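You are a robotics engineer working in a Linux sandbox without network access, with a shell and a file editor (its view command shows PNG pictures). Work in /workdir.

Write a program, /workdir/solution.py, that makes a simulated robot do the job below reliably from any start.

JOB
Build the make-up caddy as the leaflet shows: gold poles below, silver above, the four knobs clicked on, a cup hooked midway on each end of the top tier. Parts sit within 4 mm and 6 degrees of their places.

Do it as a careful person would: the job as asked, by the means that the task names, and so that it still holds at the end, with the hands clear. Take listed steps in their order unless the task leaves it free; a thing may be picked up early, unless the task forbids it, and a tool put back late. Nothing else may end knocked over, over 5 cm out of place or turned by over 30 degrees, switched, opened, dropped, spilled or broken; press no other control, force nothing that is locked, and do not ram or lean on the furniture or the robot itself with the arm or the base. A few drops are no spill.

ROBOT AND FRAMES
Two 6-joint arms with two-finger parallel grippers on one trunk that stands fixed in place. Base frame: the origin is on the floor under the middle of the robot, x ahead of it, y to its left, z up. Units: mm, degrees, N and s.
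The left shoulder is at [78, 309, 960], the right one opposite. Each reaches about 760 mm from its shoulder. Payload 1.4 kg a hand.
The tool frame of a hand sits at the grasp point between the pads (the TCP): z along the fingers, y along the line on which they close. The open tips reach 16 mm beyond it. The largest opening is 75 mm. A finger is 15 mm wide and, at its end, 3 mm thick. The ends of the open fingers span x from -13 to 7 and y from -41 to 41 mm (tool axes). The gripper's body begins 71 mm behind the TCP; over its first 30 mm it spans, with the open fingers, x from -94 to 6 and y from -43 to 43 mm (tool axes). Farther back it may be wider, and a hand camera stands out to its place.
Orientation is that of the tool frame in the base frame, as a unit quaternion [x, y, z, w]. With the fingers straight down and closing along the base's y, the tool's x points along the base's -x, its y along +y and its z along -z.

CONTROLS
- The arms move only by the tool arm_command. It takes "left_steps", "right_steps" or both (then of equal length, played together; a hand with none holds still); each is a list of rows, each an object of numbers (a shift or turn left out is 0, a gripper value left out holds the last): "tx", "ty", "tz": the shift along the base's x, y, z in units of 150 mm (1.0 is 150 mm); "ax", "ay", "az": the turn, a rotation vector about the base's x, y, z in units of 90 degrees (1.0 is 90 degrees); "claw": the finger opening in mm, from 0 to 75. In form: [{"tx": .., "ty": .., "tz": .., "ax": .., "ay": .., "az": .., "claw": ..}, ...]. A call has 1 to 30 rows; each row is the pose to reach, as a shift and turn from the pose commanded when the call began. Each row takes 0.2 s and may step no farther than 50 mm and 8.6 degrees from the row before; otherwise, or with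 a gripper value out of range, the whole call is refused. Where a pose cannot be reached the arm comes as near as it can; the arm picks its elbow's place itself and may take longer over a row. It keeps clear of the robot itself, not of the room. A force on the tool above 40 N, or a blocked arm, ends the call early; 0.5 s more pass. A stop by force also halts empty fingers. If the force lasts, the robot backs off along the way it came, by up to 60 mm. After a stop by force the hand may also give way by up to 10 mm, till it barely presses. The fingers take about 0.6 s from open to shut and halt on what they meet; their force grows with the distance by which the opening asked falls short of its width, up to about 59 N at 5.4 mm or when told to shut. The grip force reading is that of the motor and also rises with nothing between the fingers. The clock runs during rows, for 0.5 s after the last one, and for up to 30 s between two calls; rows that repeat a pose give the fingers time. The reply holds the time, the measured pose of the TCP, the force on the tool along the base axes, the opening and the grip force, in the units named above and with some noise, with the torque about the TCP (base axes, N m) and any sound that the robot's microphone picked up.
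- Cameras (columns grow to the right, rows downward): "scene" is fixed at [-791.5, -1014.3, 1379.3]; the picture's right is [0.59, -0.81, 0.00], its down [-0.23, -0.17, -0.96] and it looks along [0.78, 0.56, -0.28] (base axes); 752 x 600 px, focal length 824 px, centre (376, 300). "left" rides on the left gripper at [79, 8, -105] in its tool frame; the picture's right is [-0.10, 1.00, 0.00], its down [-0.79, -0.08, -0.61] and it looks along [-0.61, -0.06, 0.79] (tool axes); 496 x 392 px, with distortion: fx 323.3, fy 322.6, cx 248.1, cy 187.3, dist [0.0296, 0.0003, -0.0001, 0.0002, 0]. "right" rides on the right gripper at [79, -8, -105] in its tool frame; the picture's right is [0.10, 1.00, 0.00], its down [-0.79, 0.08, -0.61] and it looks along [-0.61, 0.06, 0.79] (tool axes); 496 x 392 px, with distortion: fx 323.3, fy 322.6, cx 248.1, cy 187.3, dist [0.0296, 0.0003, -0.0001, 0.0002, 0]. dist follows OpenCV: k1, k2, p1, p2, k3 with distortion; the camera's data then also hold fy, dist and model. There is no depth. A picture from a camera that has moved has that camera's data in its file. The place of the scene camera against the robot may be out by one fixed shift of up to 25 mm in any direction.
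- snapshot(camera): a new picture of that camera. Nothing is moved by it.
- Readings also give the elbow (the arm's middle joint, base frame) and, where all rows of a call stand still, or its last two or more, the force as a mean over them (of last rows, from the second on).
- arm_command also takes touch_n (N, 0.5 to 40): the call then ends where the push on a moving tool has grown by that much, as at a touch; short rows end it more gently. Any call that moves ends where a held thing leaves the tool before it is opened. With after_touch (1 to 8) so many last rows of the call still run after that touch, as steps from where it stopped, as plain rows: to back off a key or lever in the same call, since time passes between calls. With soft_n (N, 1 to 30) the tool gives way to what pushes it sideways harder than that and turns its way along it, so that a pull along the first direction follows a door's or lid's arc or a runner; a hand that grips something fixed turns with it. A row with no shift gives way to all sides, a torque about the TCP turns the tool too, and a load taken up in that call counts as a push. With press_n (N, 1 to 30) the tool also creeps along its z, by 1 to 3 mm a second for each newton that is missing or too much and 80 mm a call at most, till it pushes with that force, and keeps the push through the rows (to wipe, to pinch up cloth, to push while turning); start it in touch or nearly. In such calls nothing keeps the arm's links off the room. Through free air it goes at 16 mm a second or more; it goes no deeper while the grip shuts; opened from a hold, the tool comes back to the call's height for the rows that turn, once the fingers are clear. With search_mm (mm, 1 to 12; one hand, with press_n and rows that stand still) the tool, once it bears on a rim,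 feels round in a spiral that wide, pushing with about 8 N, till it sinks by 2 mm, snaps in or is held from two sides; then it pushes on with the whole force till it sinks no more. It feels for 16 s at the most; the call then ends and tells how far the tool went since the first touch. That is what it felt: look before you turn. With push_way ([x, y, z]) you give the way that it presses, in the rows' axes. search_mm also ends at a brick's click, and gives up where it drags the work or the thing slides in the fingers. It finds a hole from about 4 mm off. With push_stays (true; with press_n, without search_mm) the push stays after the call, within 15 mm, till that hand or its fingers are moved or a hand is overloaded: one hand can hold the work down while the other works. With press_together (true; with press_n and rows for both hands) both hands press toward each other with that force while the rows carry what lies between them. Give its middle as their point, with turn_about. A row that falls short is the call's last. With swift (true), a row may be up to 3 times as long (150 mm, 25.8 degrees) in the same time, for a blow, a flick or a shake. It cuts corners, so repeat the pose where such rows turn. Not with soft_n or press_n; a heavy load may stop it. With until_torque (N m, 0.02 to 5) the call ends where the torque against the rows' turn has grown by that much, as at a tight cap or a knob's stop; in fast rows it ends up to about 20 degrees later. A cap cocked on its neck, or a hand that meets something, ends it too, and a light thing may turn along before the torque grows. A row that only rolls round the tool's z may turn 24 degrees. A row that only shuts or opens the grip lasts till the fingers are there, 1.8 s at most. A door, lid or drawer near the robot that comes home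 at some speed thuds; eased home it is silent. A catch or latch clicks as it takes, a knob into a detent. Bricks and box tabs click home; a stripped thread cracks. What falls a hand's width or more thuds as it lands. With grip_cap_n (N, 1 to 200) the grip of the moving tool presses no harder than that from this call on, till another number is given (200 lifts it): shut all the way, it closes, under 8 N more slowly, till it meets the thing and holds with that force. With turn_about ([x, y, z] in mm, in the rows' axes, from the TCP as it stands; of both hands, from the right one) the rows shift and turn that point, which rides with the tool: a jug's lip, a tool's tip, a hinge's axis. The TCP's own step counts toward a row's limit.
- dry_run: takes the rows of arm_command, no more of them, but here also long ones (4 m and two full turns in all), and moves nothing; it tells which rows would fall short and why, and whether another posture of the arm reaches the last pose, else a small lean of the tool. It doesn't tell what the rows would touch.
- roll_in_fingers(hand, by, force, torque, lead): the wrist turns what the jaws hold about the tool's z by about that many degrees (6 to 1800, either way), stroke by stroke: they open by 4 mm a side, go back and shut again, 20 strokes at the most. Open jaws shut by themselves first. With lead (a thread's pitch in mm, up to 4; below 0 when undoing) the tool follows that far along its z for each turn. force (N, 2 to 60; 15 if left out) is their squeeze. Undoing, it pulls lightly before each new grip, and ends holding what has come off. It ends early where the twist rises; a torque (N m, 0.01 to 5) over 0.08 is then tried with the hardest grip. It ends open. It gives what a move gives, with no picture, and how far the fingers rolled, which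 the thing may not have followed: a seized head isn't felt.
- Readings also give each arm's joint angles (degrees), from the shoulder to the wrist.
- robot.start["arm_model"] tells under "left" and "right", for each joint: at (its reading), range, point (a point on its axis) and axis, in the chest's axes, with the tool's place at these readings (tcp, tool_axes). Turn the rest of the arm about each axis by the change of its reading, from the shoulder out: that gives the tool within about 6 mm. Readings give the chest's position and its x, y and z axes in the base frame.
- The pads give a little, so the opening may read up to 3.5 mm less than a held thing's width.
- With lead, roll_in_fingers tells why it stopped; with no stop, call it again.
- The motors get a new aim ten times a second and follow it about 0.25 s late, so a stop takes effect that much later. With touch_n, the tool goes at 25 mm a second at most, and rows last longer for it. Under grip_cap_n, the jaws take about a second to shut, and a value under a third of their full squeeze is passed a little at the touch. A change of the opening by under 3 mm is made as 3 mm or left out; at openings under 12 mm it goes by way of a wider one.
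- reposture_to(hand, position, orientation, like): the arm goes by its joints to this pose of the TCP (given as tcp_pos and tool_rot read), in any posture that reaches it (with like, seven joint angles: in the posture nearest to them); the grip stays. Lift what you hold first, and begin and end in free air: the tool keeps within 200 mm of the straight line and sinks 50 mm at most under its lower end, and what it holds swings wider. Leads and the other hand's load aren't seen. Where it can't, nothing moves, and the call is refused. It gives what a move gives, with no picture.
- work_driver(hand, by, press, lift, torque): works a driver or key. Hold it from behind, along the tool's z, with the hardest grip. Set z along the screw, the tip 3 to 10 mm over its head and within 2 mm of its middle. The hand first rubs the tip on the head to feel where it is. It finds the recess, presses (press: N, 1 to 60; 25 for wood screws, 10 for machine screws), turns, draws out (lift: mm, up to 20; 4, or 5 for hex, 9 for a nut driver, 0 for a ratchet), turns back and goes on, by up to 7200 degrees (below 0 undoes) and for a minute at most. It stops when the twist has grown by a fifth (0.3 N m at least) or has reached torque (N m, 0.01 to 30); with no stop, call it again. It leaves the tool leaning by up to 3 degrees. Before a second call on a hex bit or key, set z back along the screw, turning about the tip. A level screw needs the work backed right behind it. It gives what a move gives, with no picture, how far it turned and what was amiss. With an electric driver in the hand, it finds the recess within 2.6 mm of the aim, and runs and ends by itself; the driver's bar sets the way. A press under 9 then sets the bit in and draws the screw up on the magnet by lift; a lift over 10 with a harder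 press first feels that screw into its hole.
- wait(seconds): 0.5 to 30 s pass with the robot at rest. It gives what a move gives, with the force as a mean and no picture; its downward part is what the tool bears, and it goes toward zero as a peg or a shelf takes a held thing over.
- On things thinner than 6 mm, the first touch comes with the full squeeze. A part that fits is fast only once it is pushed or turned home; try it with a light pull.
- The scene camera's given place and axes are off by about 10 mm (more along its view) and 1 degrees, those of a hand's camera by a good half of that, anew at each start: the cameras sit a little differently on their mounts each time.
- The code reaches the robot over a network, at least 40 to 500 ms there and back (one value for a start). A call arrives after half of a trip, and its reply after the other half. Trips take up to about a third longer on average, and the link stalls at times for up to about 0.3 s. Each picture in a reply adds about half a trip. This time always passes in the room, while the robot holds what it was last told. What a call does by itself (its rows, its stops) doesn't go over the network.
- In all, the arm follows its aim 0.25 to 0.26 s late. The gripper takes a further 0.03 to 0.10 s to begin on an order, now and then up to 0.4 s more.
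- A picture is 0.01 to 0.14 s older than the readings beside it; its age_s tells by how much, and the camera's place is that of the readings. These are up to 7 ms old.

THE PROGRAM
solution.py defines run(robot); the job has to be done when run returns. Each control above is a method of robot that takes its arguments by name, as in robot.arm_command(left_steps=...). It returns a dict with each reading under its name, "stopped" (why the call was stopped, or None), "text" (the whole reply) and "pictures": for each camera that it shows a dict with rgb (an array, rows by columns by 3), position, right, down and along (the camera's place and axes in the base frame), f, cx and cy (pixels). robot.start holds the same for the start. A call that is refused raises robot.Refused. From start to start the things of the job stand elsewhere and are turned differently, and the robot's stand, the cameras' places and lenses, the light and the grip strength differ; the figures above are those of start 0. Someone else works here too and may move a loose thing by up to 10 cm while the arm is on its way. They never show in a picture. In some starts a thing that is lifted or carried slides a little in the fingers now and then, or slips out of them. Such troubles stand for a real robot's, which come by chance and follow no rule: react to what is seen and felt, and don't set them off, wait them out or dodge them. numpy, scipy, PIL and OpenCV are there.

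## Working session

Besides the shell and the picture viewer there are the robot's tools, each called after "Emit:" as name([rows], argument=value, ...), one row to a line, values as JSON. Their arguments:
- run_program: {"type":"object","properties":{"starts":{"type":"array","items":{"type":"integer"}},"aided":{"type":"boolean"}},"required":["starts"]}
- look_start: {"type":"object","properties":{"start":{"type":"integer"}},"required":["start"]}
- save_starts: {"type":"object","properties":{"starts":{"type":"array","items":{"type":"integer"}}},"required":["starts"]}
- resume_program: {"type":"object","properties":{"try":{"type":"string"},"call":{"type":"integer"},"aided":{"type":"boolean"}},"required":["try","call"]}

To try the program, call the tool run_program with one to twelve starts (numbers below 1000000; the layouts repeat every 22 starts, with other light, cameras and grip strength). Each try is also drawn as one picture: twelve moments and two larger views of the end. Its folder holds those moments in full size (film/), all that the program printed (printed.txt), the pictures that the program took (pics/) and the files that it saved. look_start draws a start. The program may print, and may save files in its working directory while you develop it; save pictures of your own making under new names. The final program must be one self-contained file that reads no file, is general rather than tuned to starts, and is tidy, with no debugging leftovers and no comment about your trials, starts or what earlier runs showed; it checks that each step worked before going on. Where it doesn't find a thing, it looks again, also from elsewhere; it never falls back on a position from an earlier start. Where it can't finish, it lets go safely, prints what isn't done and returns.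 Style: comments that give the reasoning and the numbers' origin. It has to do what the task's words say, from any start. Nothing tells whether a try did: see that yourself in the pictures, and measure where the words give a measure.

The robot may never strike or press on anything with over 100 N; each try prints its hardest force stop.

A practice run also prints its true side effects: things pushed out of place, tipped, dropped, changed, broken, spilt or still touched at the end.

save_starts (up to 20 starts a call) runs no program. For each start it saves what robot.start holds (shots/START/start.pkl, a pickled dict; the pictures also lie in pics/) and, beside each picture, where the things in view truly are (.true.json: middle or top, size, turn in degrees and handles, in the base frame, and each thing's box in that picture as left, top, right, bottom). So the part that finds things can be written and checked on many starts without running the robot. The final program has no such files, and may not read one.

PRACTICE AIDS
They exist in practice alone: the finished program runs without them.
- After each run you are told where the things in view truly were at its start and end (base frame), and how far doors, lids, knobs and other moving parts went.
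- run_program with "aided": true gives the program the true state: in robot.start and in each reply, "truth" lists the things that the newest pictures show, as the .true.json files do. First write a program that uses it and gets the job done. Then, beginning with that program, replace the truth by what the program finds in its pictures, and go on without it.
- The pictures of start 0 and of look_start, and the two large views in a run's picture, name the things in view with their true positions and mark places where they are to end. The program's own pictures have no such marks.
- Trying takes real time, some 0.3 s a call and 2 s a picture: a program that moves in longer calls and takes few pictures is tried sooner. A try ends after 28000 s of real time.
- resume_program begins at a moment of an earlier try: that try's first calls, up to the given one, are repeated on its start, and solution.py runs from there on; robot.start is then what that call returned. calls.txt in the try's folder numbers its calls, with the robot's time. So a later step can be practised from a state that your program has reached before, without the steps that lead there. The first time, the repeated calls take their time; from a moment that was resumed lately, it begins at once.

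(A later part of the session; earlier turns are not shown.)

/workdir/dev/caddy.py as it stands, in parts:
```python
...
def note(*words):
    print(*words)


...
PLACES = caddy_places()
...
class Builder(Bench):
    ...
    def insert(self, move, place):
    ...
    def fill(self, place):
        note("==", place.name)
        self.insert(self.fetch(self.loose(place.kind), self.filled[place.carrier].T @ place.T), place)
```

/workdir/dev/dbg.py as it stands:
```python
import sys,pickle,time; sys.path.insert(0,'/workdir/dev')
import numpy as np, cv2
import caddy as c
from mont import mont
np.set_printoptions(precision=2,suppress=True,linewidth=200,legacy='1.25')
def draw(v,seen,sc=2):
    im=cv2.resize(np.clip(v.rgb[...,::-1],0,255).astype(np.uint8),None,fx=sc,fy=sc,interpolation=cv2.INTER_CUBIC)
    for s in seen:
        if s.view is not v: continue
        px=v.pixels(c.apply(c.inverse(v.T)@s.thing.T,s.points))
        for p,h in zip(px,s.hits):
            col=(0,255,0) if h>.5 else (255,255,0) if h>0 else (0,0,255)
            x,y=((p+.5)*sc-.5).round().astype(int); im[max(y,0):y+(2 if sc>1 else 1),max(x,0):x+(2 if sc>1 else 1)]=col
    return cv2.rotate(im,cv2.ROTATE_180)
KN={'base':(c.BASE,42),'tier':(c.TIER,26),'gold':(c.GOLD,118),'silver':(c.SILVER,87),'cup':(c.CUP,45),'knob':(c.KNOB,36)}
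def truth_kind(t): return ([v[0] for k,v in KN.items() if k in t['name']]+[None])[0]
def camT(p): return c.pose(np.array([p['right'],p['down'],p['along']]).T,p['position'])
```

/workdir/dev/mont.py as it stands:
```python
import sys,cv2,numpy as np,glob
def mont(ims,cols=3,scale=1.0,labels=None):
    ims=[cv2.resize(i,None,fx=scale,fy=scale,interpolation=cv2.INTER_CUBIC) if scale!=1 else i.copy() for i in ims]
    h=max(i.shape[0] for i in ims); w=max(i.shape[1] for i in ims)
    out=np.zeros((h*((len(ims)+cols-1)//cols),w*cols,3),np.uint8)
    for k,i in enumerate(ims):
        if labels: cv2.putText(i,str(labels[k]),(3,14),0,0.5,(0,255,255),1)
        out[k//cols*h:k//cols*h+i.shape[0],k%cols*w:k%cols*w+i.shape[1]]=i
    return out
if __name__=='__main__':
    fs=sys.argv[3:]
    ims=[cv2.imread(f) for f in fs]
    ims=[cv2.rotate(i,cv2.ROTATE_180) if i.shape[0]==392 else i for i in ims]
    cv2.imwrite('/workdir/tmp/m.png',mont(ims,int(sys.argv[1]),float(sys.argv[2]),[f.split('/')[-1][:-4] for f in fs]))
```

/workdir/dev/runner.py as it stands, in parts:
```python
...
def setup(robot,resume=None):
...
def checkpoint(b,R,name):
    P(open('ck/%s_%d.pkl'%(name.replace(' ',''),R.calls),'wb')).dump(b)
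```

View /workdir/tmp/m.png

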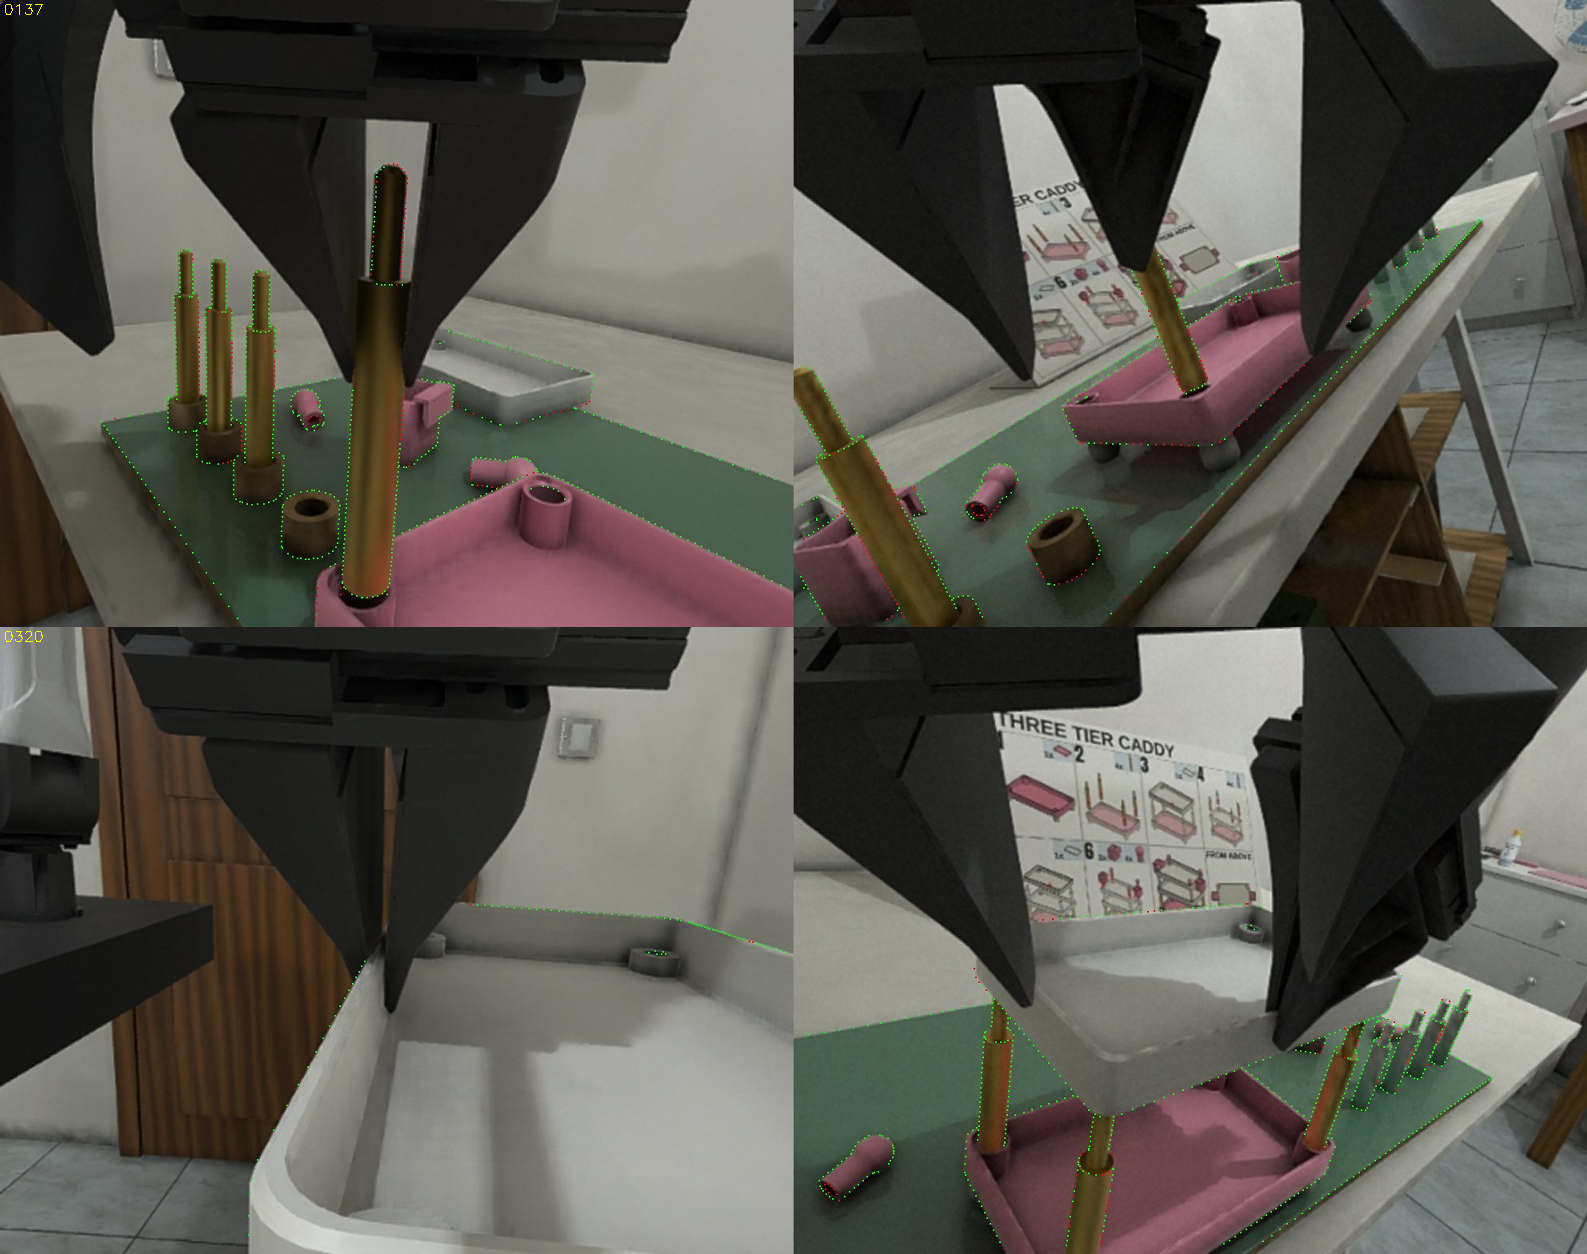

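```bash
cd /workdir; ls runs/008_start0/ck runs/008_start3/ck; tail -3 runs/008_start0/calls.txt; grep -E "^(23[0-9]|32[0-9]|33[0-9]) " runs/008_start0/calls.log | cut -c1-170
cat > solution.py <<'E'
import sys; sys.path.insert(0,'/workdir/dev')
from runner import *
def run(robot):
    b,R=setup(robot,'/workdir/runs/008_start0/ck/lowertier_335.pkl')
    try:
        for p in list(c.PLACES.values())[5:]:
            b.fill(p); checkpoint(b,R,p.name); R.snapshot(camera='scene')
    except Exception:
        c.note(traceback.format_exc()); print(traceback.format_exc()[-600:])
E
```

```text
runs/008_start0/ck:
base_105.pkl
goldpole1_151.pkl
goldpole2_198.pkl
goldpole3_243.pkl
goldpole4_288.pkl
lowertier_335.pkl
prepared_86.pkl
survey_42.pkl

runs/008_start3/ck:
base_98.pkl
goldpole1_140.pkl
goldpole2_180.pkl
goldpole3_225.pkl
goldpole4_269.pkl
lowertier_318.pkl
prepared_77.pkl
survey_55.pkl
334 557.7 s snapshot
335 558.5 s snapshot
336 560.0 s snapshot
230 404.7 arm_command left 2 [-0.3 0.7 -5.0 -0.1 -0.1 0.3]   [482.3, -101.1, 873.3] F [1.9, -1.6, -0.2] w 12.5 59.0  
231 406.1 arm_command left 2 [0.3 -0.6 -5.0 0.1 -0.0 0.1]   [483.0, -101.8, 871.0] F [-0.2, 1.5, -0.2] w 12.5 59.2  
232 407.6 arm_command left 2 [-0.4 0.1 -5.0 0.1 -0.0 0.1]   [482.5, -101.2, 866.0] F [-0.3, -0.7, 0.0] w 12.5 59.0  
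233 408.9 arm_command left 2 [0.0 -0.5 -5.0 0.2 0.1 0.1]   [482.5, -101.8, 861.1] F [-0.1, 0.3, 0.2] w 12.5 59.1  
234 410.4 arm_command left 2 [0.0 0.2 -5.0 0.0 -0.2 -0.2]   [482.2, -101.2, 856.0] F [0.9, -1.6, 0.0] w 12.5 58.8  
235 411.8 arm_command left 2 [0.3 -0.4 -5.0 0.0 0.3 -0.3]   [483.4, -101.6, 853.0] F [-4.2, 3.1, 5.1] w 12.5 58.7  
236 413.2 arm_command left 2 [-0.9 0.0 -5.0 -0.1 0.2 -0.4]   [483.7, -101.2, 852.0] F [-4.6, 4.2, 8.5] w 12.5 58.7  
239 416.8 arm_command left 2 [0.0 0.0 8.9 0.0 0.0 0.0]   [483.7, -102.6, 855.1] F [-2.0, 2.5, 0.2] w 12.5 59.2  
321 540.0 arm_command right 2 [0.2 0.3 -5.0 0.1 0.1 -0.2]   [376.3, -0.8, 925.2] F [-0.3, 0.0, -0.9] w 2.7 58.5  
322 541.4 arm_command right 2 [-0.0 -0.1 -5.0 -0.1 -0.1 0.0]   [376.8, -1.2, 920.1] F [-0.1, 0.2, -0.9] w 2.7 59.5  
323 542.8 arm_command right 2 [-0.5 0.4 -5.0 0.1 -0.2 0.2]   [376.2, -0.8, 915.5] F [0.1, 0.2, -0.1] w 2.7 59.2  
324 544.2 arm_command right 2 [0.2 0.0 -5.0 -0.1 0.1 0.0]   [376.1, -1.6, 910.5] F [0.7, 0.6, -0.9] w 2.7 59.1  
325 545.6 arm_command right 2 [0.3 0.9 -5.0 -0.1 0.1 0.1]   [376.5, -0.0, 905.0] F [0.4, -0.7, -0.8] w 2.7 58.8  
326 547.0 arm_command right 2 [-0.0 -0.7 -5.0 -0.0 -0.2 0.0]   [376.4, -0.4, 900.2] F [0.2, -0.5, -1.7] w 2.7 59.3  
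327 548.4 arm_command right 2 [0.1 -0.2 -5.0 -0.1 -0.1 0.0]   [376.9, 0.7, 897.1] F [0.4, 1.2, 3.6] w 2.7 58.8  
328 549.9 arm_command right 2 [-0.4 -1.3 -5.0 -0.2 0.4 -0.1]   [379.4, 1.4, 896.3] F [-0.8, 0.3, 9.8] w 2.7 58.7  
331 553.6 arm_command right 2 [0.0 0.0 5.7 0.0 0.0 0.0]   [377.3, 1.7, 897.8] F [0.2, 0.1, -0.3] w 2.7 59.7  
332 555.5 arm_command right 3 [0.0 0.0 0.0 0.0 0.0 0.0] 22.0 {'grip_cap_n': 200} [377.6, 1.3, 897.9] F [-0.5, 0.0, -0.6] w 21.7 0.1  
333 557.2 arm_command right 4 [-0.6 -0.4 45.1 0.0 -0.0 0.0]   [377.2, 0.9, 941.3] F [-0.9, 0.4, -0.8] w 21.7 0.1  
```

Emit:
resume_program(try="008_start0", call=335, aided=true)

```text
start 0: the program ran to its end; ended at 1347 s after 488 calls; force stops 0; side effects: none; picture: runs/009_start0/film.png
truly, at the start (base frame, mm): pink caddy base middle [559.0, -17.0, 775.0], turned 168.0 degrees; white caddy tier middle [675.0, 277.0, 767.0], turned 86.0 degrees; white caddy tier middle [636.0, -297.0, 767.0], turned 81.0 degrees; long gold pole middle [430.0, 310.0, 813.0], turned -91.0 degrees; short silver pole middle [412.0, -380.0, 797.0], turned -91.0 degrees; long gold pole middle [429.0, 258.0, 813.0], turned -91.0 degrees; short silver pole middle [414.0, -328.0, 797.0], turned -91.0 degrees; long gold pole middle [427.0, 206.0, 813.0], turned -91.0 degrees; short silver pole middle [415.0, -276.0, 797.0], turned -91.0 degrees; long gold pole middle [426.0, 154.0, 813.0], turned -91.0 degrees; short silver pole middle [416.0, -224.0, 797.0], turned -91.0 degrees; pink hanging cup middle [526.0, 196.0, 776.0], turned -162.0 degrees; pink hanging cup middle [512.0, -258.0, 776.0], turned -131.0 degrees; pink ball knob middle [476.0, 131.0, 764.0], turned 63.0 degrees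; pink ball knob middle [538.0, 128.0, 764.0], turned 119.0 degrees; pink ball knob middle [526.0, -200.0, 764.0], turned -10.0 degrees
truly, at the end (base frame, mm): pink caddy base middle [441.0, -11.0, 775.0], turned -91.0 degrees; white caddy tier middle [441.0, -11.0, 955.0], turned 88.0 degrees; white caddy tier middle [441.0, -11.0, 877.0], turned 89.0 degrees; short silver pole middle [487.0, -99.0, 920.0], turned -105.0 degrees; long gold pole middle [487.0, -100.0, 833.0], turned -78.0 degrees; short silver pole middle [491.0, 76.0, 919.0], turned -106.0 degrees; short silver pole middle [396.0, 78.0, 919.0], turned -106.0 degrees; long gold pole middle [395.0, 78.0, 833.0], turned -104.0 degrees; short silver pole middle [391.0, -98.0, 919.0], turned -151.0 degrees; pink hanging cup middle [443.0, 102.0, 948.0], turned 178.0 degrees; pink hanging cup middle [438.0, -124.0, 948.0], turned -2.0 degrees; pink ball knob middle [491.0, 76.0, 974.0], turned 109.0 degrees; pink ball knob middle [391.0, -98.0, 974.0], turned 128.0 degrees; pink ball knob middle [395.0, 78.0, 974.0], turned 167.0 degrees; pink ball knob middle [487.0, -99.0, 974.0], turned -135.0 degrees; green work board middle [536.0, -38.0, 758.0], turned -91.0 degrees
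```

```bash
cd /workdir/runs/009_start0; grep -v "^[0-9]* [0-9]*   push [0-9] \|push 1[05] " log.txt | cut -c1-150; cat stops.log | head -30
```

```text
335 558 == silver pole 1
335 558  direct (0.03 0.09 0.09 0.03) right
338 566   pick silver pole (0.85 100) [-1.8 3.1 -62.9 0.2 0.1 0.0]
341 570   pick silver pole (0.80 154) [0.6 0.2 -21.5 0.0 -0.1 0.2]
344 575   at [-0.5 -0.0 1.0 -0.1 0.3 0.1]
345 577   width 12.50
347 579   held (0.99 109) [-0.6 0.0 -1.5 -0.2 1.2 0.2] 12.50
347 579   watch -0.03 46 [-131.7 196.9 97.9]
352 587   gap None [-3.9 1.8 60.8 0.0 -0.9 -0.0] (0.98 146) (0.78 206)
356 592   gap 12 [1.3 -0.8 25.8 -0.2 0.2 0.0] (0.95 143) (0.80 220)
361 598   gap 3 [-0.1 0.0 16.6 0.2 0.1 -0.0] (0.96 142) (0.82 220)
365 605   push 20 16.45 [0.1 -0.1 0.2 -0.1 0.1 0.0] None
366 607   push 25 17.65 [4.0 0.7 -1.0 0.2 -0.8 -0.0] None
367 608   push 30 18.55 [4.4 1.4 -1.9 0.4 -1.2 -0.0] None
369 608   pressed [3.1 0.2 -0.8 0.3 -1.0 -0.0] (0.96 114) (0.51 224)
374 616   seated [0.1 -0.4 0.7 0.0 -0.7 -0.0] (0.96 199) (0.80 197)
375 616 == silver pole 2
375 616  direct (0.06 0.12 0.05) right
377 624   pick silver pole (0.98 98) [-2.0 3.1 -63.5 0.4 0.3 0.2]
380 628   pick silver pole (0.89 153) [-0.2 1.0 -21.8 0.1 0.3 0.0]
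382 632   at [-0.1 0.0 0.8 -0.1 -0.2 0.1]
383 634   width 12.50
385 636   held (0.93 107) [-0.1 0.1 -1.2 0.2 1.0 -0.0] 12.50
385 636   watch -0.18 21 [-68.4 202.3 60.5]
390 646   gap None [-0.7 3.3 59.3 0.5 -0.6 -0.0] (0.98 155) (0.81 97)
394 651   gap 12 [2.4 -1.4 27.5 -0.3 -0.2 0.0] (0.91 152) (0.70 169)
399 657   gap 3 [0.7 0.2 19.8 0.0 -0.1 -0.0] (0.96 150) (0.75 171)
402 661   gap 3 [0.1 0.0 19.5 0.0 -0.1 -0.0] (0.96 149) (0.75 173)
406 668   push 20 19.43 [0.2 0.4 0.1 0.1 -0.1 -0.0] None
407 670   push 25 20.52 [1.1 2.1 -1.0 0.4 -0.6 -0.0] None
408 671   push 30 21.22 [2.6 1.7 -1.7 0.5 -0.6 -0.0] None
410 671   pressed [1.0 1.5 -0.6 0.5 -0.6 -0.0] (0.94 118) (0.90 190)
415 679   seated [-0.0 0.6 0.9 0.1 -0.4 -0.0] (0.88 195) (0.87 94)
416 679 == silver pole 3
416 679  direct (0.03 0.03) right
418 689   pick silver pole (0.98 103) [1.7 0.4 -59.9 0.4 -1.2 0.0]
421 694   pick silver pole (0.95 155) [-1.6 -0.1 -22.2 0.1 0.4 -0.1]
423 698   at [0.3 -0.4 0.2 0.2 -0.0 0.1]
424 700   width 12.50
426 702   held (1.00 104) [-0.5 0.1 -0.7 0.1 1.4 -0.1] 12.50
426 702   watch -0.20 24 [-161.7 168.6 47.2]
431 714   gap None [-1.3 2.8 59.7 0.9 -0.3 -0.0] (0.98 149) (0.90 155)
435 720   gap 12 [-1.1 -1.2 26.9 -0.4 0.2 0.0] (0.92 147) (0.88 167)
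440 726   gap 3 [1.2 -1.2 17.6 -0.0 -0.1 -0.0] (0.89 145) (0.90 173)
445 732   gap 3 [0.5 -0.5 20.0 -0.1 -0.0 0.0] (0.87 144) (0.91 172)
449 740   push 20 18.99 [-0.1 0.5 1.0 -0.0 0.0 0.0] None
450 741   push 25 21.43 [2.1 3.0 -1.4 0.6 -0.4 -0.0] None
451 742   push 30 22.07 [2.3 3.0 -2.0 0.8 -0.8 -0.0] None
453 742   pressed [0.3 1.6 -1.3 0.8 -0.7 -0.0] (0.93 105) (0.87 189)
459 752   seated [-0.7 0.6 -0.6 0.1 -0.2 -0.0] (0.92 181) (0.95 145)
460 752 == silver pole 4
460 752  direct (0.02) right
462 762   pick silver pole (0.93 96) [-0.6 2.2 -64.5 0.1 -0.1 0.4]
464 765   pick silver pole (0.93 155) [-0.3 -0.3 -21.1 0.0 -0.2 0.0]
467 770   at [-0.8 -0.4 1.3 -0.1 0.5 -0.1]
468 772   width 12.50
470 774   held (0.99 100) [-0.3 0.1 -2.0 0.4 1.5 -0.0] 12.50
470 774   watch -0.12 26 [-14.7 229.5 98.5]
475 784   gap None [-3.1 -0.5 58.3 -0.2 -0.3 0.0] (0.92 146) (0.87 213)
479 789   gap 12 [0.3 1.3 29.3 0.0 -0.3 -0.0] (0.91 143) (0.85 247)
484 795   gap 3 [0.4 0.2 18.9 -0.1 -0.2 0.0] (0.94 141) (0.83 255)
488 803   push 20 18.27 [-0.3 -0.3 0.6 -0.4 0.1 0.0] None
489 805   push 25 19.68 [3.5 1.4 -0.8 0.2 -0.9 -0.0] None
490 806   push 30 20.91 [4.5 1.4 -2.1 0.6 -1.2 -0.0] None
492 806   pressed [0.3 -0.5 -0.3 0.7 -1.5 -0.0] (0.97 110) (0.97 247)
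498 816   seated [0.5 -2.8 0.7 0.2 -0.5 -0.0] (0.83 193) (0.71 200)
499 816 == upper tier
499 816  direct (0.53) left
502 826   pick tier (0.90 87) [3.7 1.2 -43.2 0.1 -0.0 -0.3]
505 830   pick tier (0.85 103) [-2.2 1.9 -22.2 0.0 -0.0 -0.2]
508 835   at [0.0 0.4 1.0 -0.1 0.1 0.0]
509 837   width 2.70
512 840   held (0.83 85) [1.3 -0.3 -0.4 -0.2 0.3 0.3] 2.70
512 840   watch 0.01 206 [-155.8 -170.1 144.8]
518 852   gap None [1.4 2.0 44.5 1.0 -2.2 -0.6] (0.94 262) (0.68 79)
522 857   gap 12 [-0.2 -0.4 32.2 0.3 0.2 0.4] (0.93 264) (0.80 98)
527 863   gap 3 [-0.9 -2.3 24.5 -0.1 -0.1 -0.4] (0.92 265) (0.80 97)
532 869   gap 3 [-0.4 -1.7 24.3 0.0 -0.0 -0.2] (0.92 268) (0.82 98)
536 877   push 20 19.02 [1.0 0.4 5.2 -0.2 -0.1 0.1] None
537 878   push 25 23.97 [0.7 0.3 0.3 -0.0 -0.1 0.1] None
538 880   push 30 21.27 [4.6 -3.4 3.0 -1.0 -1.2 0.1] None
539 881   push 35 23.25 [4.0 -2.1 1.0 -0.8 -1.0 0.0] None
541 881   pressed [1.9 -2.2 1.9 -1.1 -1.3 -0.5] (0.94 213) (0.93 104)
546 889   seated [-1.1 0.0 -0.2 -0.2 -0.5 -0.2] (0.89 221) (0.98 42)
547 889 == knob 1
547 889  direct (0.79 2.21 inf 0.39) right
550 900   pick knob (0.83 72) [-3.4 -1.9 -45.4 -0.1 -0.2 0.9]
553 904   pick knob (0.91 82) [-0.8 -0.9 -21.4 -0.1 0.2 -0.2]
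556 909   at [0.4 -0.2 1.7 0.0 0.1 0.1]
557 910   width 19.40
559 912   held (0.93 66) [0.8 -0.1 -1.6 0.1 -1.2 -0.2] 19.40
559 912   watch -0.31 78 [-29.5 191.8 79.4]
565 926   gap None [-2.6 -3.8 41.2 -1.5 0.8 0.0] (0.56 90) (0.77 213)
569 931   gap 12 [0.1 0.3 20.9 0.5 -0.6 -0.0] (0.52 88) (0.82 255)
574 937   gap 3 [0.4 0.5 11.6 -0.2 -0.1 0.0] (0.57 58) (0.82 253)
578 945   push 20 11.37 [3.0 1.1 0.2 0.6 -1.3 -0.0] None
579 946   push 25 11.81 [2.0 2.8 -0.2 0.6 -1.5 -0.0] None
580 948   push 30 12.45 [1.4 1.1 -0.9 0.3 -0.8 -0.0] None
581 949   push 35 13.45 [3.1 0.6 -1.9 0.5 -0.9 -0.0] None
583 949   pressed [0.6 0.1 -2.7 -0.4 -0.8 0.0] (0.66 31) (0.69 234)
589 958   seated [-0.5 -0.9 1.5 -1.2 1.8 0.0] (0.77 103) (0.74 195)
590 958 == knob 2
590 958  direct (0.44 3.17 inf) left
593 971   pick knob (0.82 73) [-4.2 -0.2 -44.4 -0.2 0.5 0.7]
596 975   pick knob (0.81 83) [-0.2 0.5 -22.1 -0.2 -0.0 -0.0]
599 980   at [-0.9 0.5 0.6 -0.1 0.1 0.0]
600 982   width 19.00
603 985   held (0.76 63) [1.8 0.1 -1.4 -0.2 -1.7 0.6] 19.00
603 985   watch -0.07 128 [-195.6 -75.6 66.6]
609 999   gap None [1.8 0.1 42.6 2.7 0.3 -0.0] (0.70 100) (0.86 169)
612 1003   gap 12 [-0.2 -0.4 20.9 0.3 -0.5 -0.0] (0.61 98) (0.80 215)
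616 1008   gap 3 [0.1 -1.0 12.2 -0.1 -0.0 0.0] (0.73 66) (0.88 212)
620 1012   gap 3 [-0.2 -0.8 11.7 -0.1 0.0 0.0] (0.61 62) (0.89 212)
624 1020   push 20 10.84 [2.1 -2.1 0.9 -0.7 -1.5 0.0] None
625 1021   push 25 11.56 [2.0 -2.4 0.2 -0.6 -1.0 0.0] None
626 1023   push 30 12.18 [2.2 -1.0 -0.4 -0.9 -0.9 0.0] None
627 1024   push 35 12.71 [0.7 -2.2 -1.0 -0.8 -0.9 0.0] None
629 1024   pressed [1.0 -2.2 -2.1 -0.8 -0.7 0.0] (0.36 36) (0.58 202)
635 1033   seated [-0.4 0.0 1.6 0.1 1.3 -0.0] (0.81 104) (0.88 159)
636 1033 == knob 3
636 1033  direct (2.34 inf) right
639 1044   pick knob (0.88 59) [-3.6 2.5 -50.4 -0.2 0.6 -0.5]
642 1047   pick knob (0.62 56) [0.6 -0.2 -20.6 0.1 -0.2 0.2]
645 1052   at [0.1 0.8 0.5 0.1 -0.1 0.0]
646 1054   width 19.00
649 1057   held (0.76 34) [0.1 -0.2 -0.7 -0.2 1.4 -0.1] 19.00
649 1057   watch -2.39 2 [5.5 244.7 50.7]
655 1074   gap None [-1.3 0.2 41.3 0.7 0.6 -0.0] (0.65 51) (0.66 183)
658 1078   gap 12 [-0.7 -0.7 20.7 -0.1 0.3 0.0] (0.71 48) (0.82 155)
663 1084   gap 3 [0.5 -0.2 10.9 -0.7 0.0 0.0] (0.49 39) (0.90 152)
667 1092   push 20 9.99 [3.3 -0.9 0.9 0.1 -1.6 -0.0] None
668 1094   push 25 11.25 [1.8 -0.2 -0.3 0.1 -0.9 -0.0] None
669 1095   push 30 12.04 [1.6 -0.5 -1.1 -0.3 -1.1 -0.0] None
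670 1096   push 35 12.72 [3.0 -0.3 -1.8 -0.3 -1.3 -0.0] None
672 1096   pressed [3.7 -0.8 -1.9 -0.4 -1.6 -0.0] (0.70 20) (0.64 152)
677 1104   seated [-0.8 -0.5 2.2 -0.9 1.9 0.0] (0.85 74) (0.82 180)
678 1104 == knob 4
678 1104  direct (inf) left
678 1104  detour 1.84 left [496.1 285.5 760.4]
682 1120   pick knob (1.00 54) [-0.1 1.1 -45.7 0.5 0.1 0.3]
684 1122   pick knob (0.97 34) [1.2 -0.1 -22.2 0.2 -0.3 0.1]
687 1127   at [1.0 -0.2 -1.9 -0.1 -0.5 -0.4]
688 1129   width 19.00
691 1132   held (0.65 69) [2.3 -0.6 0.6 -0.4 -1.5 -2.9] 19.00
697 1145   down [0.4 -1.4 0.5 0.1 -0.2 -0.1]
700 1149   rests (0.81 88) [1.8 1.5 -0.0 -0.1 0.0 -1.3]
700 1149  direct (0.71) left
702 1152   pick knob (0.76 74) [-3.3 -2.7 -45.6 -0.0 0.6 -0.4]
705 1156   pick knob (0.72 82) [-0.7 -0.0 -22.1 0.1 -0.0 0.2]
708 1161   at [-1.4 0.5 0.3 -0.1 0.2 -0.1]
709 1163   width 19.00
711 1165   held (0.97 60) [0.9 0.1 -2.8 -0.2 -2.6 0.9] 19.00
711 1165   watch -0.13 18 [-52.3 -224.4 64.6]
717 1181   gap None [-3.1 -1.8 39.9 0.4 -0.3 -0.0] (0.48 88) (0.84 138)
721 1186   gap 12 [-0.1 0.1 20.9 -0.1 -0.6 0.0] (0.48 84) (0.81 177)
726 1191   gap 3 [0.5 -2.5 12.5 -0.3 -0.1 0.0] (0.60 50) (0.79 182)
730 1196   gap 3 [-0.2 -1.0 11.7 -0.2 0.2 0.0] (0.66 47) (0.80 186)
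734 1203   push 20 11.82 [2.5 -2.5 -0.2 -1.0 -0.8 0.0] None
735 1205   push 25 12.02 [2.8 -2.2 -0.3 -1.1 -0.8 0.0] None
736 1206   push 30 12.60 [1.7 -2.6 -0.9 -1.0 -0.7 0.0] None
737 1208   push 35 13.00 [1.6 -2.5 -1.3 -1.0 -0.7 0.0] None
739 1208   pressed [0.7 -3.2 -1.6 -1.2 -0.6 0.0] (1.00 13) (0.64 172)
745 1216   seated [-0.9 0.5 1.4 2.0 2.0 -0.0] (0.76 83) (0.93 140)
746 1216 == cup 1
746 1216  direct (0.25 inf) left
749 1229   pick cup (0.71 114) [-3.5 1.6 -54.7 0.1 0.8 0.5]
752 1233   pick cup (0.52 162) [0.1 0.2 -21.7 -0.0 -0.2 -0.4]
755 1238   at [-1.1 0.5 -0.7 0.1 0.1 -0.2]
756 1240   width 1.90
759 1243   held (0.85 137) [-1.1 0.1 0.8 0.1 0.5 -0.2] 1.90
759 1243   watch -0.04 24 [-35.4 -224.4 99.3]
764 1252   gap None [-1.3 0.2 51.0 0.4 0.1 0.3] (0.77 214) (0.88 195)
768 1257   gap 12 [-0.4 -1.0 26.2 0.0 -0.2 -0.0] (0.66 181) (0.91 182)
772 1262   gap 3 [0.4 -1.1 16.2 -0.2 -0.2 -0.1] (0.55 172) (0.80 173)
775 1265   gap 3 [0.4 -0.9 16.7 -0.0 -0.1 -0.1] (0.51 175) (0.84 175)
779 1272   push 20 15.03 [4.0 -2.1 1.6 -0.7 -1.1 0.0] None
780 1274   push 25 16.33 [3.6 -2.9 0.3 -0.7 -0.9 0.0] None
782 1274   pressed [1.5 -1.0 1.2 -2.2 -1.6 -0.2] (0.78 153) (0.80 173)
787 1282   seated [-0.7 -1.4 -0.4 -2.1 -0.3 -0.3] (0.80 150) (0.92 174)
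788 1282 == cup 2
788 1282  direct (0.99) right
791 1293   pick cup (0.83 107) [-0.4 0.2 -52.0 -0.2 -0.2 -0.4]
793 1295   pick cup (0.58 151) [0.0 0.3 -20.9 0.1 -0.2 -0.3]
795 1299   at [0.3 0.0 -0.6 -0.0 0.1 0.2]
796 1302   width 43.70
798 1304   held (0.89 119) [-0.1 0.1 0.1 0.3 1.5 0.3] 43.70
798 1304   watch -0.33 89 [-137.2 164.1 122.1]
804 1319   gap None [2.0 -6.6 50.5 -0.5 -0.2 -0.7] (0.70 181) (0.82 171)
807 1322   gap 12 [-0.8 -0.4 24.9 -0.3 0.0 0.8] (0.76 148) (0.79 149)
810 1326   gap 3 [-0.3 0.3 16.8 -0.0 0.2 0.4] (0.83 144) (0.84 142)
814 1334   push 20 17.35 [1.2 1.3 -0.6 0.4 -0.3 0.2] None
815 1335   push 25 18.31 [0.3 3.5 -1.5 1.3 -0.2 0.2] None
817 1335   pressed [0.2 1.7 -1.0 1.6 -0.5 -0.1] (0.82 142) (0.88 137)
822 1343   seated [0.3 2.0 -0.9 3.6 -0.1 0.0] (0.97 151) (0.76 158)cat: stops.log: No such file or directory
```

View /workdir/runs/009_start0/film.png

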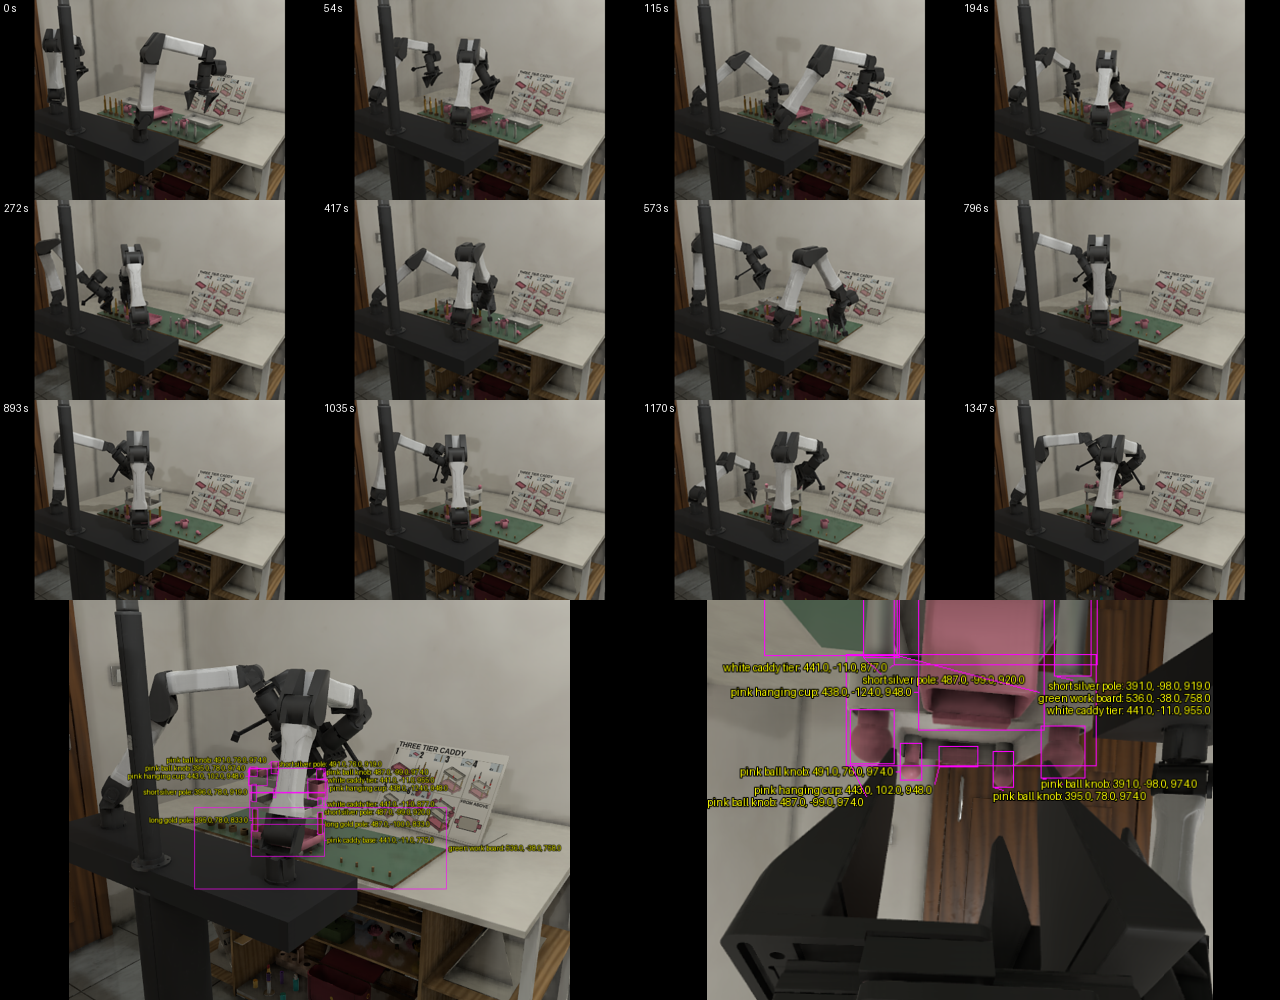

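```bash
cd /workdir/runs/009_start0; grep -E "^(57[5-9]|58[0-9]|62[1-9]|66[4-9]|67[0-4]|73[1-9]) " calls.log | cut -c1-170; grep -c "\['" calls.log; head -5 calls.txt; grep -i -E "click|sound" calls.txt printed.txt | head; ls; python3 /workdir/dev/mont.py 1 0.8 ov/0574.jpg ov/0589.jpg
```

```text
575 940.5 arm_command right 2 [-0.3 -0.6 -5.0 0.2 0.1 -0.0]   [472.1, -106.2, 1005.6] F [-0.7, -0.3, 0.4] w 19.4 59.1  
576 941.8 arm_command right 2 [1.3 -0.3 -5.0 0.0 -0.0 0.1]   [473.7, -107.2, 1000.3] F [0.6, 0.0, 0.3] w 19.4 59.3  
577 943.3 arm_command right 2 [-0.3 0.7 -5.0 0.0 -0.0 0.1]   [475.0, -105.6, 998.8] F [-0.2, 0.7, 3.2] w 19.4 59.1  
578 944.8 arm_command right 2 [-1.6 -0.9 -5.0 -0.3 0.9 -0.1]   [475.5, -105.8, 998.3] F [-1.1, 0.6, 3.7] w 19.4 58.8  
579 946.4 arm_command right 2 [-2.1 -0.7 -5.0 -0.6 1.3 -0.5]   [474.3, -104.0, 997.9] F [0.0, -0.6, 4.0] w 19.4 59.2  
580 947.8 arm_command right 2 [-0.9 -2.5 -5.0 -0.6 1.5 -0.6]   [474.3, -105.6, 997.2] F [0.8, -0.2, 7.1] w 19.4 59.0  
581 949.2 arm_command right 2 [-0.9 -0.9 -5.0 -0.3 0.8 -0.5]   [475.9, -106.2, 996.2] F [-0.7, 0.5, 7.8] w 19.4 59.0  
584 953.3 arm_command right 4 [0.0 0.0 17.6 0.0 0.0 0.0]   [471.7, -108.0, 999.7] F [0.4, -0.3, 1.7] w 19.4 59.0  
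585 955.1 arm_command right 3 [0.0 0.0 0.0 0.0 0.0 0.0] 35.0 {'grip_cap_n': 200} [469.7, -109.5, 995.9] F [1.3, -0.1, 0.4] w 35.3 0.1  
586 956.9 arm_command right 4 [-0.6 -0.1 45.1 -0.0 -0.0 -0.0]   [467.0, -111.1, 1036.4] F [0.7, 0.7, 0.3] w 35.3 0.0  
587 958.1 arm_command right 1 [1.9 1.4 4.5 0.3 -1.1 0.4]   [470.0, -110.6, 1041.4] F [-1.0, -0.8, -0.3] w 35.3 0.0  
621 1015.5 arm_command left 2 [0.2 0.8 -5.0 0.1 -0.0 0.0]   [486.7, 83.0, 992.1] F [-0.4, -0.1, 0.4] w 19.0 59.4  
622 1016.9 arm_command left 2 [0.5 -0.7 -5.0 0.0 -0.2 -0.0]   [487.3, 82.3, 986.8] F [-0.9, 0.6, 0.3] w 19.0 59.8  
623 1018.2 arm_command left 2 [-0.1 0.0 -5.0 0.1 -0.2 0.0]   [487.9, 81.8, 985.8] F [-0.9, 0.2, 1.7] w 19.0 59.0  
624 1019.6 arm_command left 2 [-0.6 0.5 -5.0 0.1 0.6 0.3]   [488.6, 80.7, 985.0] F [-0.7, 0.0, 4.0] w 19.0 58.6  
625 1021.1 arm_command left 2 [-1.3 1.6 -5.0 0.7 1.5 0.4]   [488.8, 80.3, 984.3] F [-1.8, 1.2, 5.5] w 19.0 59.0  
626 1022.6 arm_command left 2 [-1.5 2.0 -5.0 0.6 1.1 0.5]   [489.1, 81.9, 983.6] F [-1.1, 0.9, 7.9] w 19.0 59.1  
627 1024.0 arm_command left 2 [-1.8 0.4 -5.0 0.9 0.9 0.8]   [487.6, 80.6, 983.1] F [0.6, 1.2, 9.1] w 19.0 58.8  
664 1087.8 arm_command right 2 [-0.5 -0.2 -5.0 0.7 -0.0 -0.1]   [377.7, 83.0, 1002.6] F [1.0, 2.2, 0.1] w 19.0 59.3  
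665 1089.2 arm_command right 2 [-0.6 1.1 -5.0 -0.2 0.5 -0.1]   [377.9, 84.0, 1000.6] F [-1.2, -2.3, -0.8] w 19.0 58.5  
666 1090.7 arm_command right 2 [-0.8 0.1 -5.0 0.1 0.3 -0.1]   [377.0, 85.3, 997.7] F [-1.1, -1.8, 1.5] w 19.0 58.9  
667 1092.1 arm_command right 2 [0.1 -1.1 -5.0 -0.1 0.2 0.3]   [379.3, 83.0, 997.4] F [-2.1, -2.0, 4.0] w 19.0 58.9  
668 1093.5 arm_command right 2 [-2.3 1.2 -5.0 -0.1 1.5 0.3]   [378.2, 83.8, 996.2] F [-0.6, -1.9, 4.3] w 19.0 58.9  
669 1094.8 arm_command right 2 [-1.2 0.4 -5.0 -0.1 0.9 0.1]   [377.9, 83.7, 995.3] F [-1.0, -2.0, 5.6] w 19.0 58.3  
670 1096.2 arm_command right 2 [-0.9 0.5 -5.0 0.3 1.1 0.0]   [379.1, 83.9, 994.6] F [-0.3, -0.8, 8.3] w 19.0 59.0  
673 1100.4 arm_command right 4 [0.0 0.0 19.3 0.0 0.0 0.0]   [373.6, 84.9, 999.2] F [-0.7, -2.5, 0.2] w 19.0 59.7  
674 1102.2 arm_command right 3 [0.0 0.0 0.0 0.0 0.0 0.0] 35.0 {'grip_cap_n': 200} [372.9, 85.5, 997.4] F [-0.4, -1.7, -1.4] w 35.0 0.0  
731 1199.0 arm_command left 2 [0.1 0.9 -5.0 0.2 -0.2 0.0]   [385.9, -97.9, 995.2] F [0.0, -0.1, 0.7] w 19.0 58.6  
732 1200.5 arm_command left 2 [0.0 -1.5 -5.0 0.1 -0.4 0.0]   [386.5, -99.7, 991.6] F [0.3, -0.1, 1.1] w 19.0 59.2  
733 1201.8 arm_command left 2 [-0.6 0.3 -5.0 0.1 0.0 0.1]   [386.4, -101.2, 987.8] F [0.3, 0.4, 1.8] w 19.0 58.6  
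734 1203.3 arm_command left 2 [-0.5 1.8 -5.0 0.6 0.1 0.2]   [387.9, -101.3, 987.1] F [-0.3, 1.1, 2.8] w 19.0 58.5  
735 1204.7 arm_command left 2 [-2.1 1.9 -5.0 1.0 0.8 -0.2]   [388.2, -100.9, 986.9] F [-0.4, 0.2, 3.5] w 19.0 59.2  
736 1206.2 arm_command left 2 [-2.4 1.5 -5.0 1.1 0.8 -0.3]   [387.2, -101.4, 986.3] F [-0.2, 0.8, 5.8] w 19.0 59.2  
737 1207.7 arm_command left 2 [-1.4 2.0 -5.0 1.0 0.7 -0.3]   [387.1, -101.3, 985.9] F [-0.8, 1.1, 5.7] w 19.0 59.2  
0
1 2.4 s arm_command
2 4.3 s arm_command
3 4.8 s snapshot
4 7.3 s arm_command
5 7.8 s snapshot
caddy_used.py
calls.log
calls.txt
ck
film
film.png
log.txt
ov
pics
printed.txt
solution.py
```

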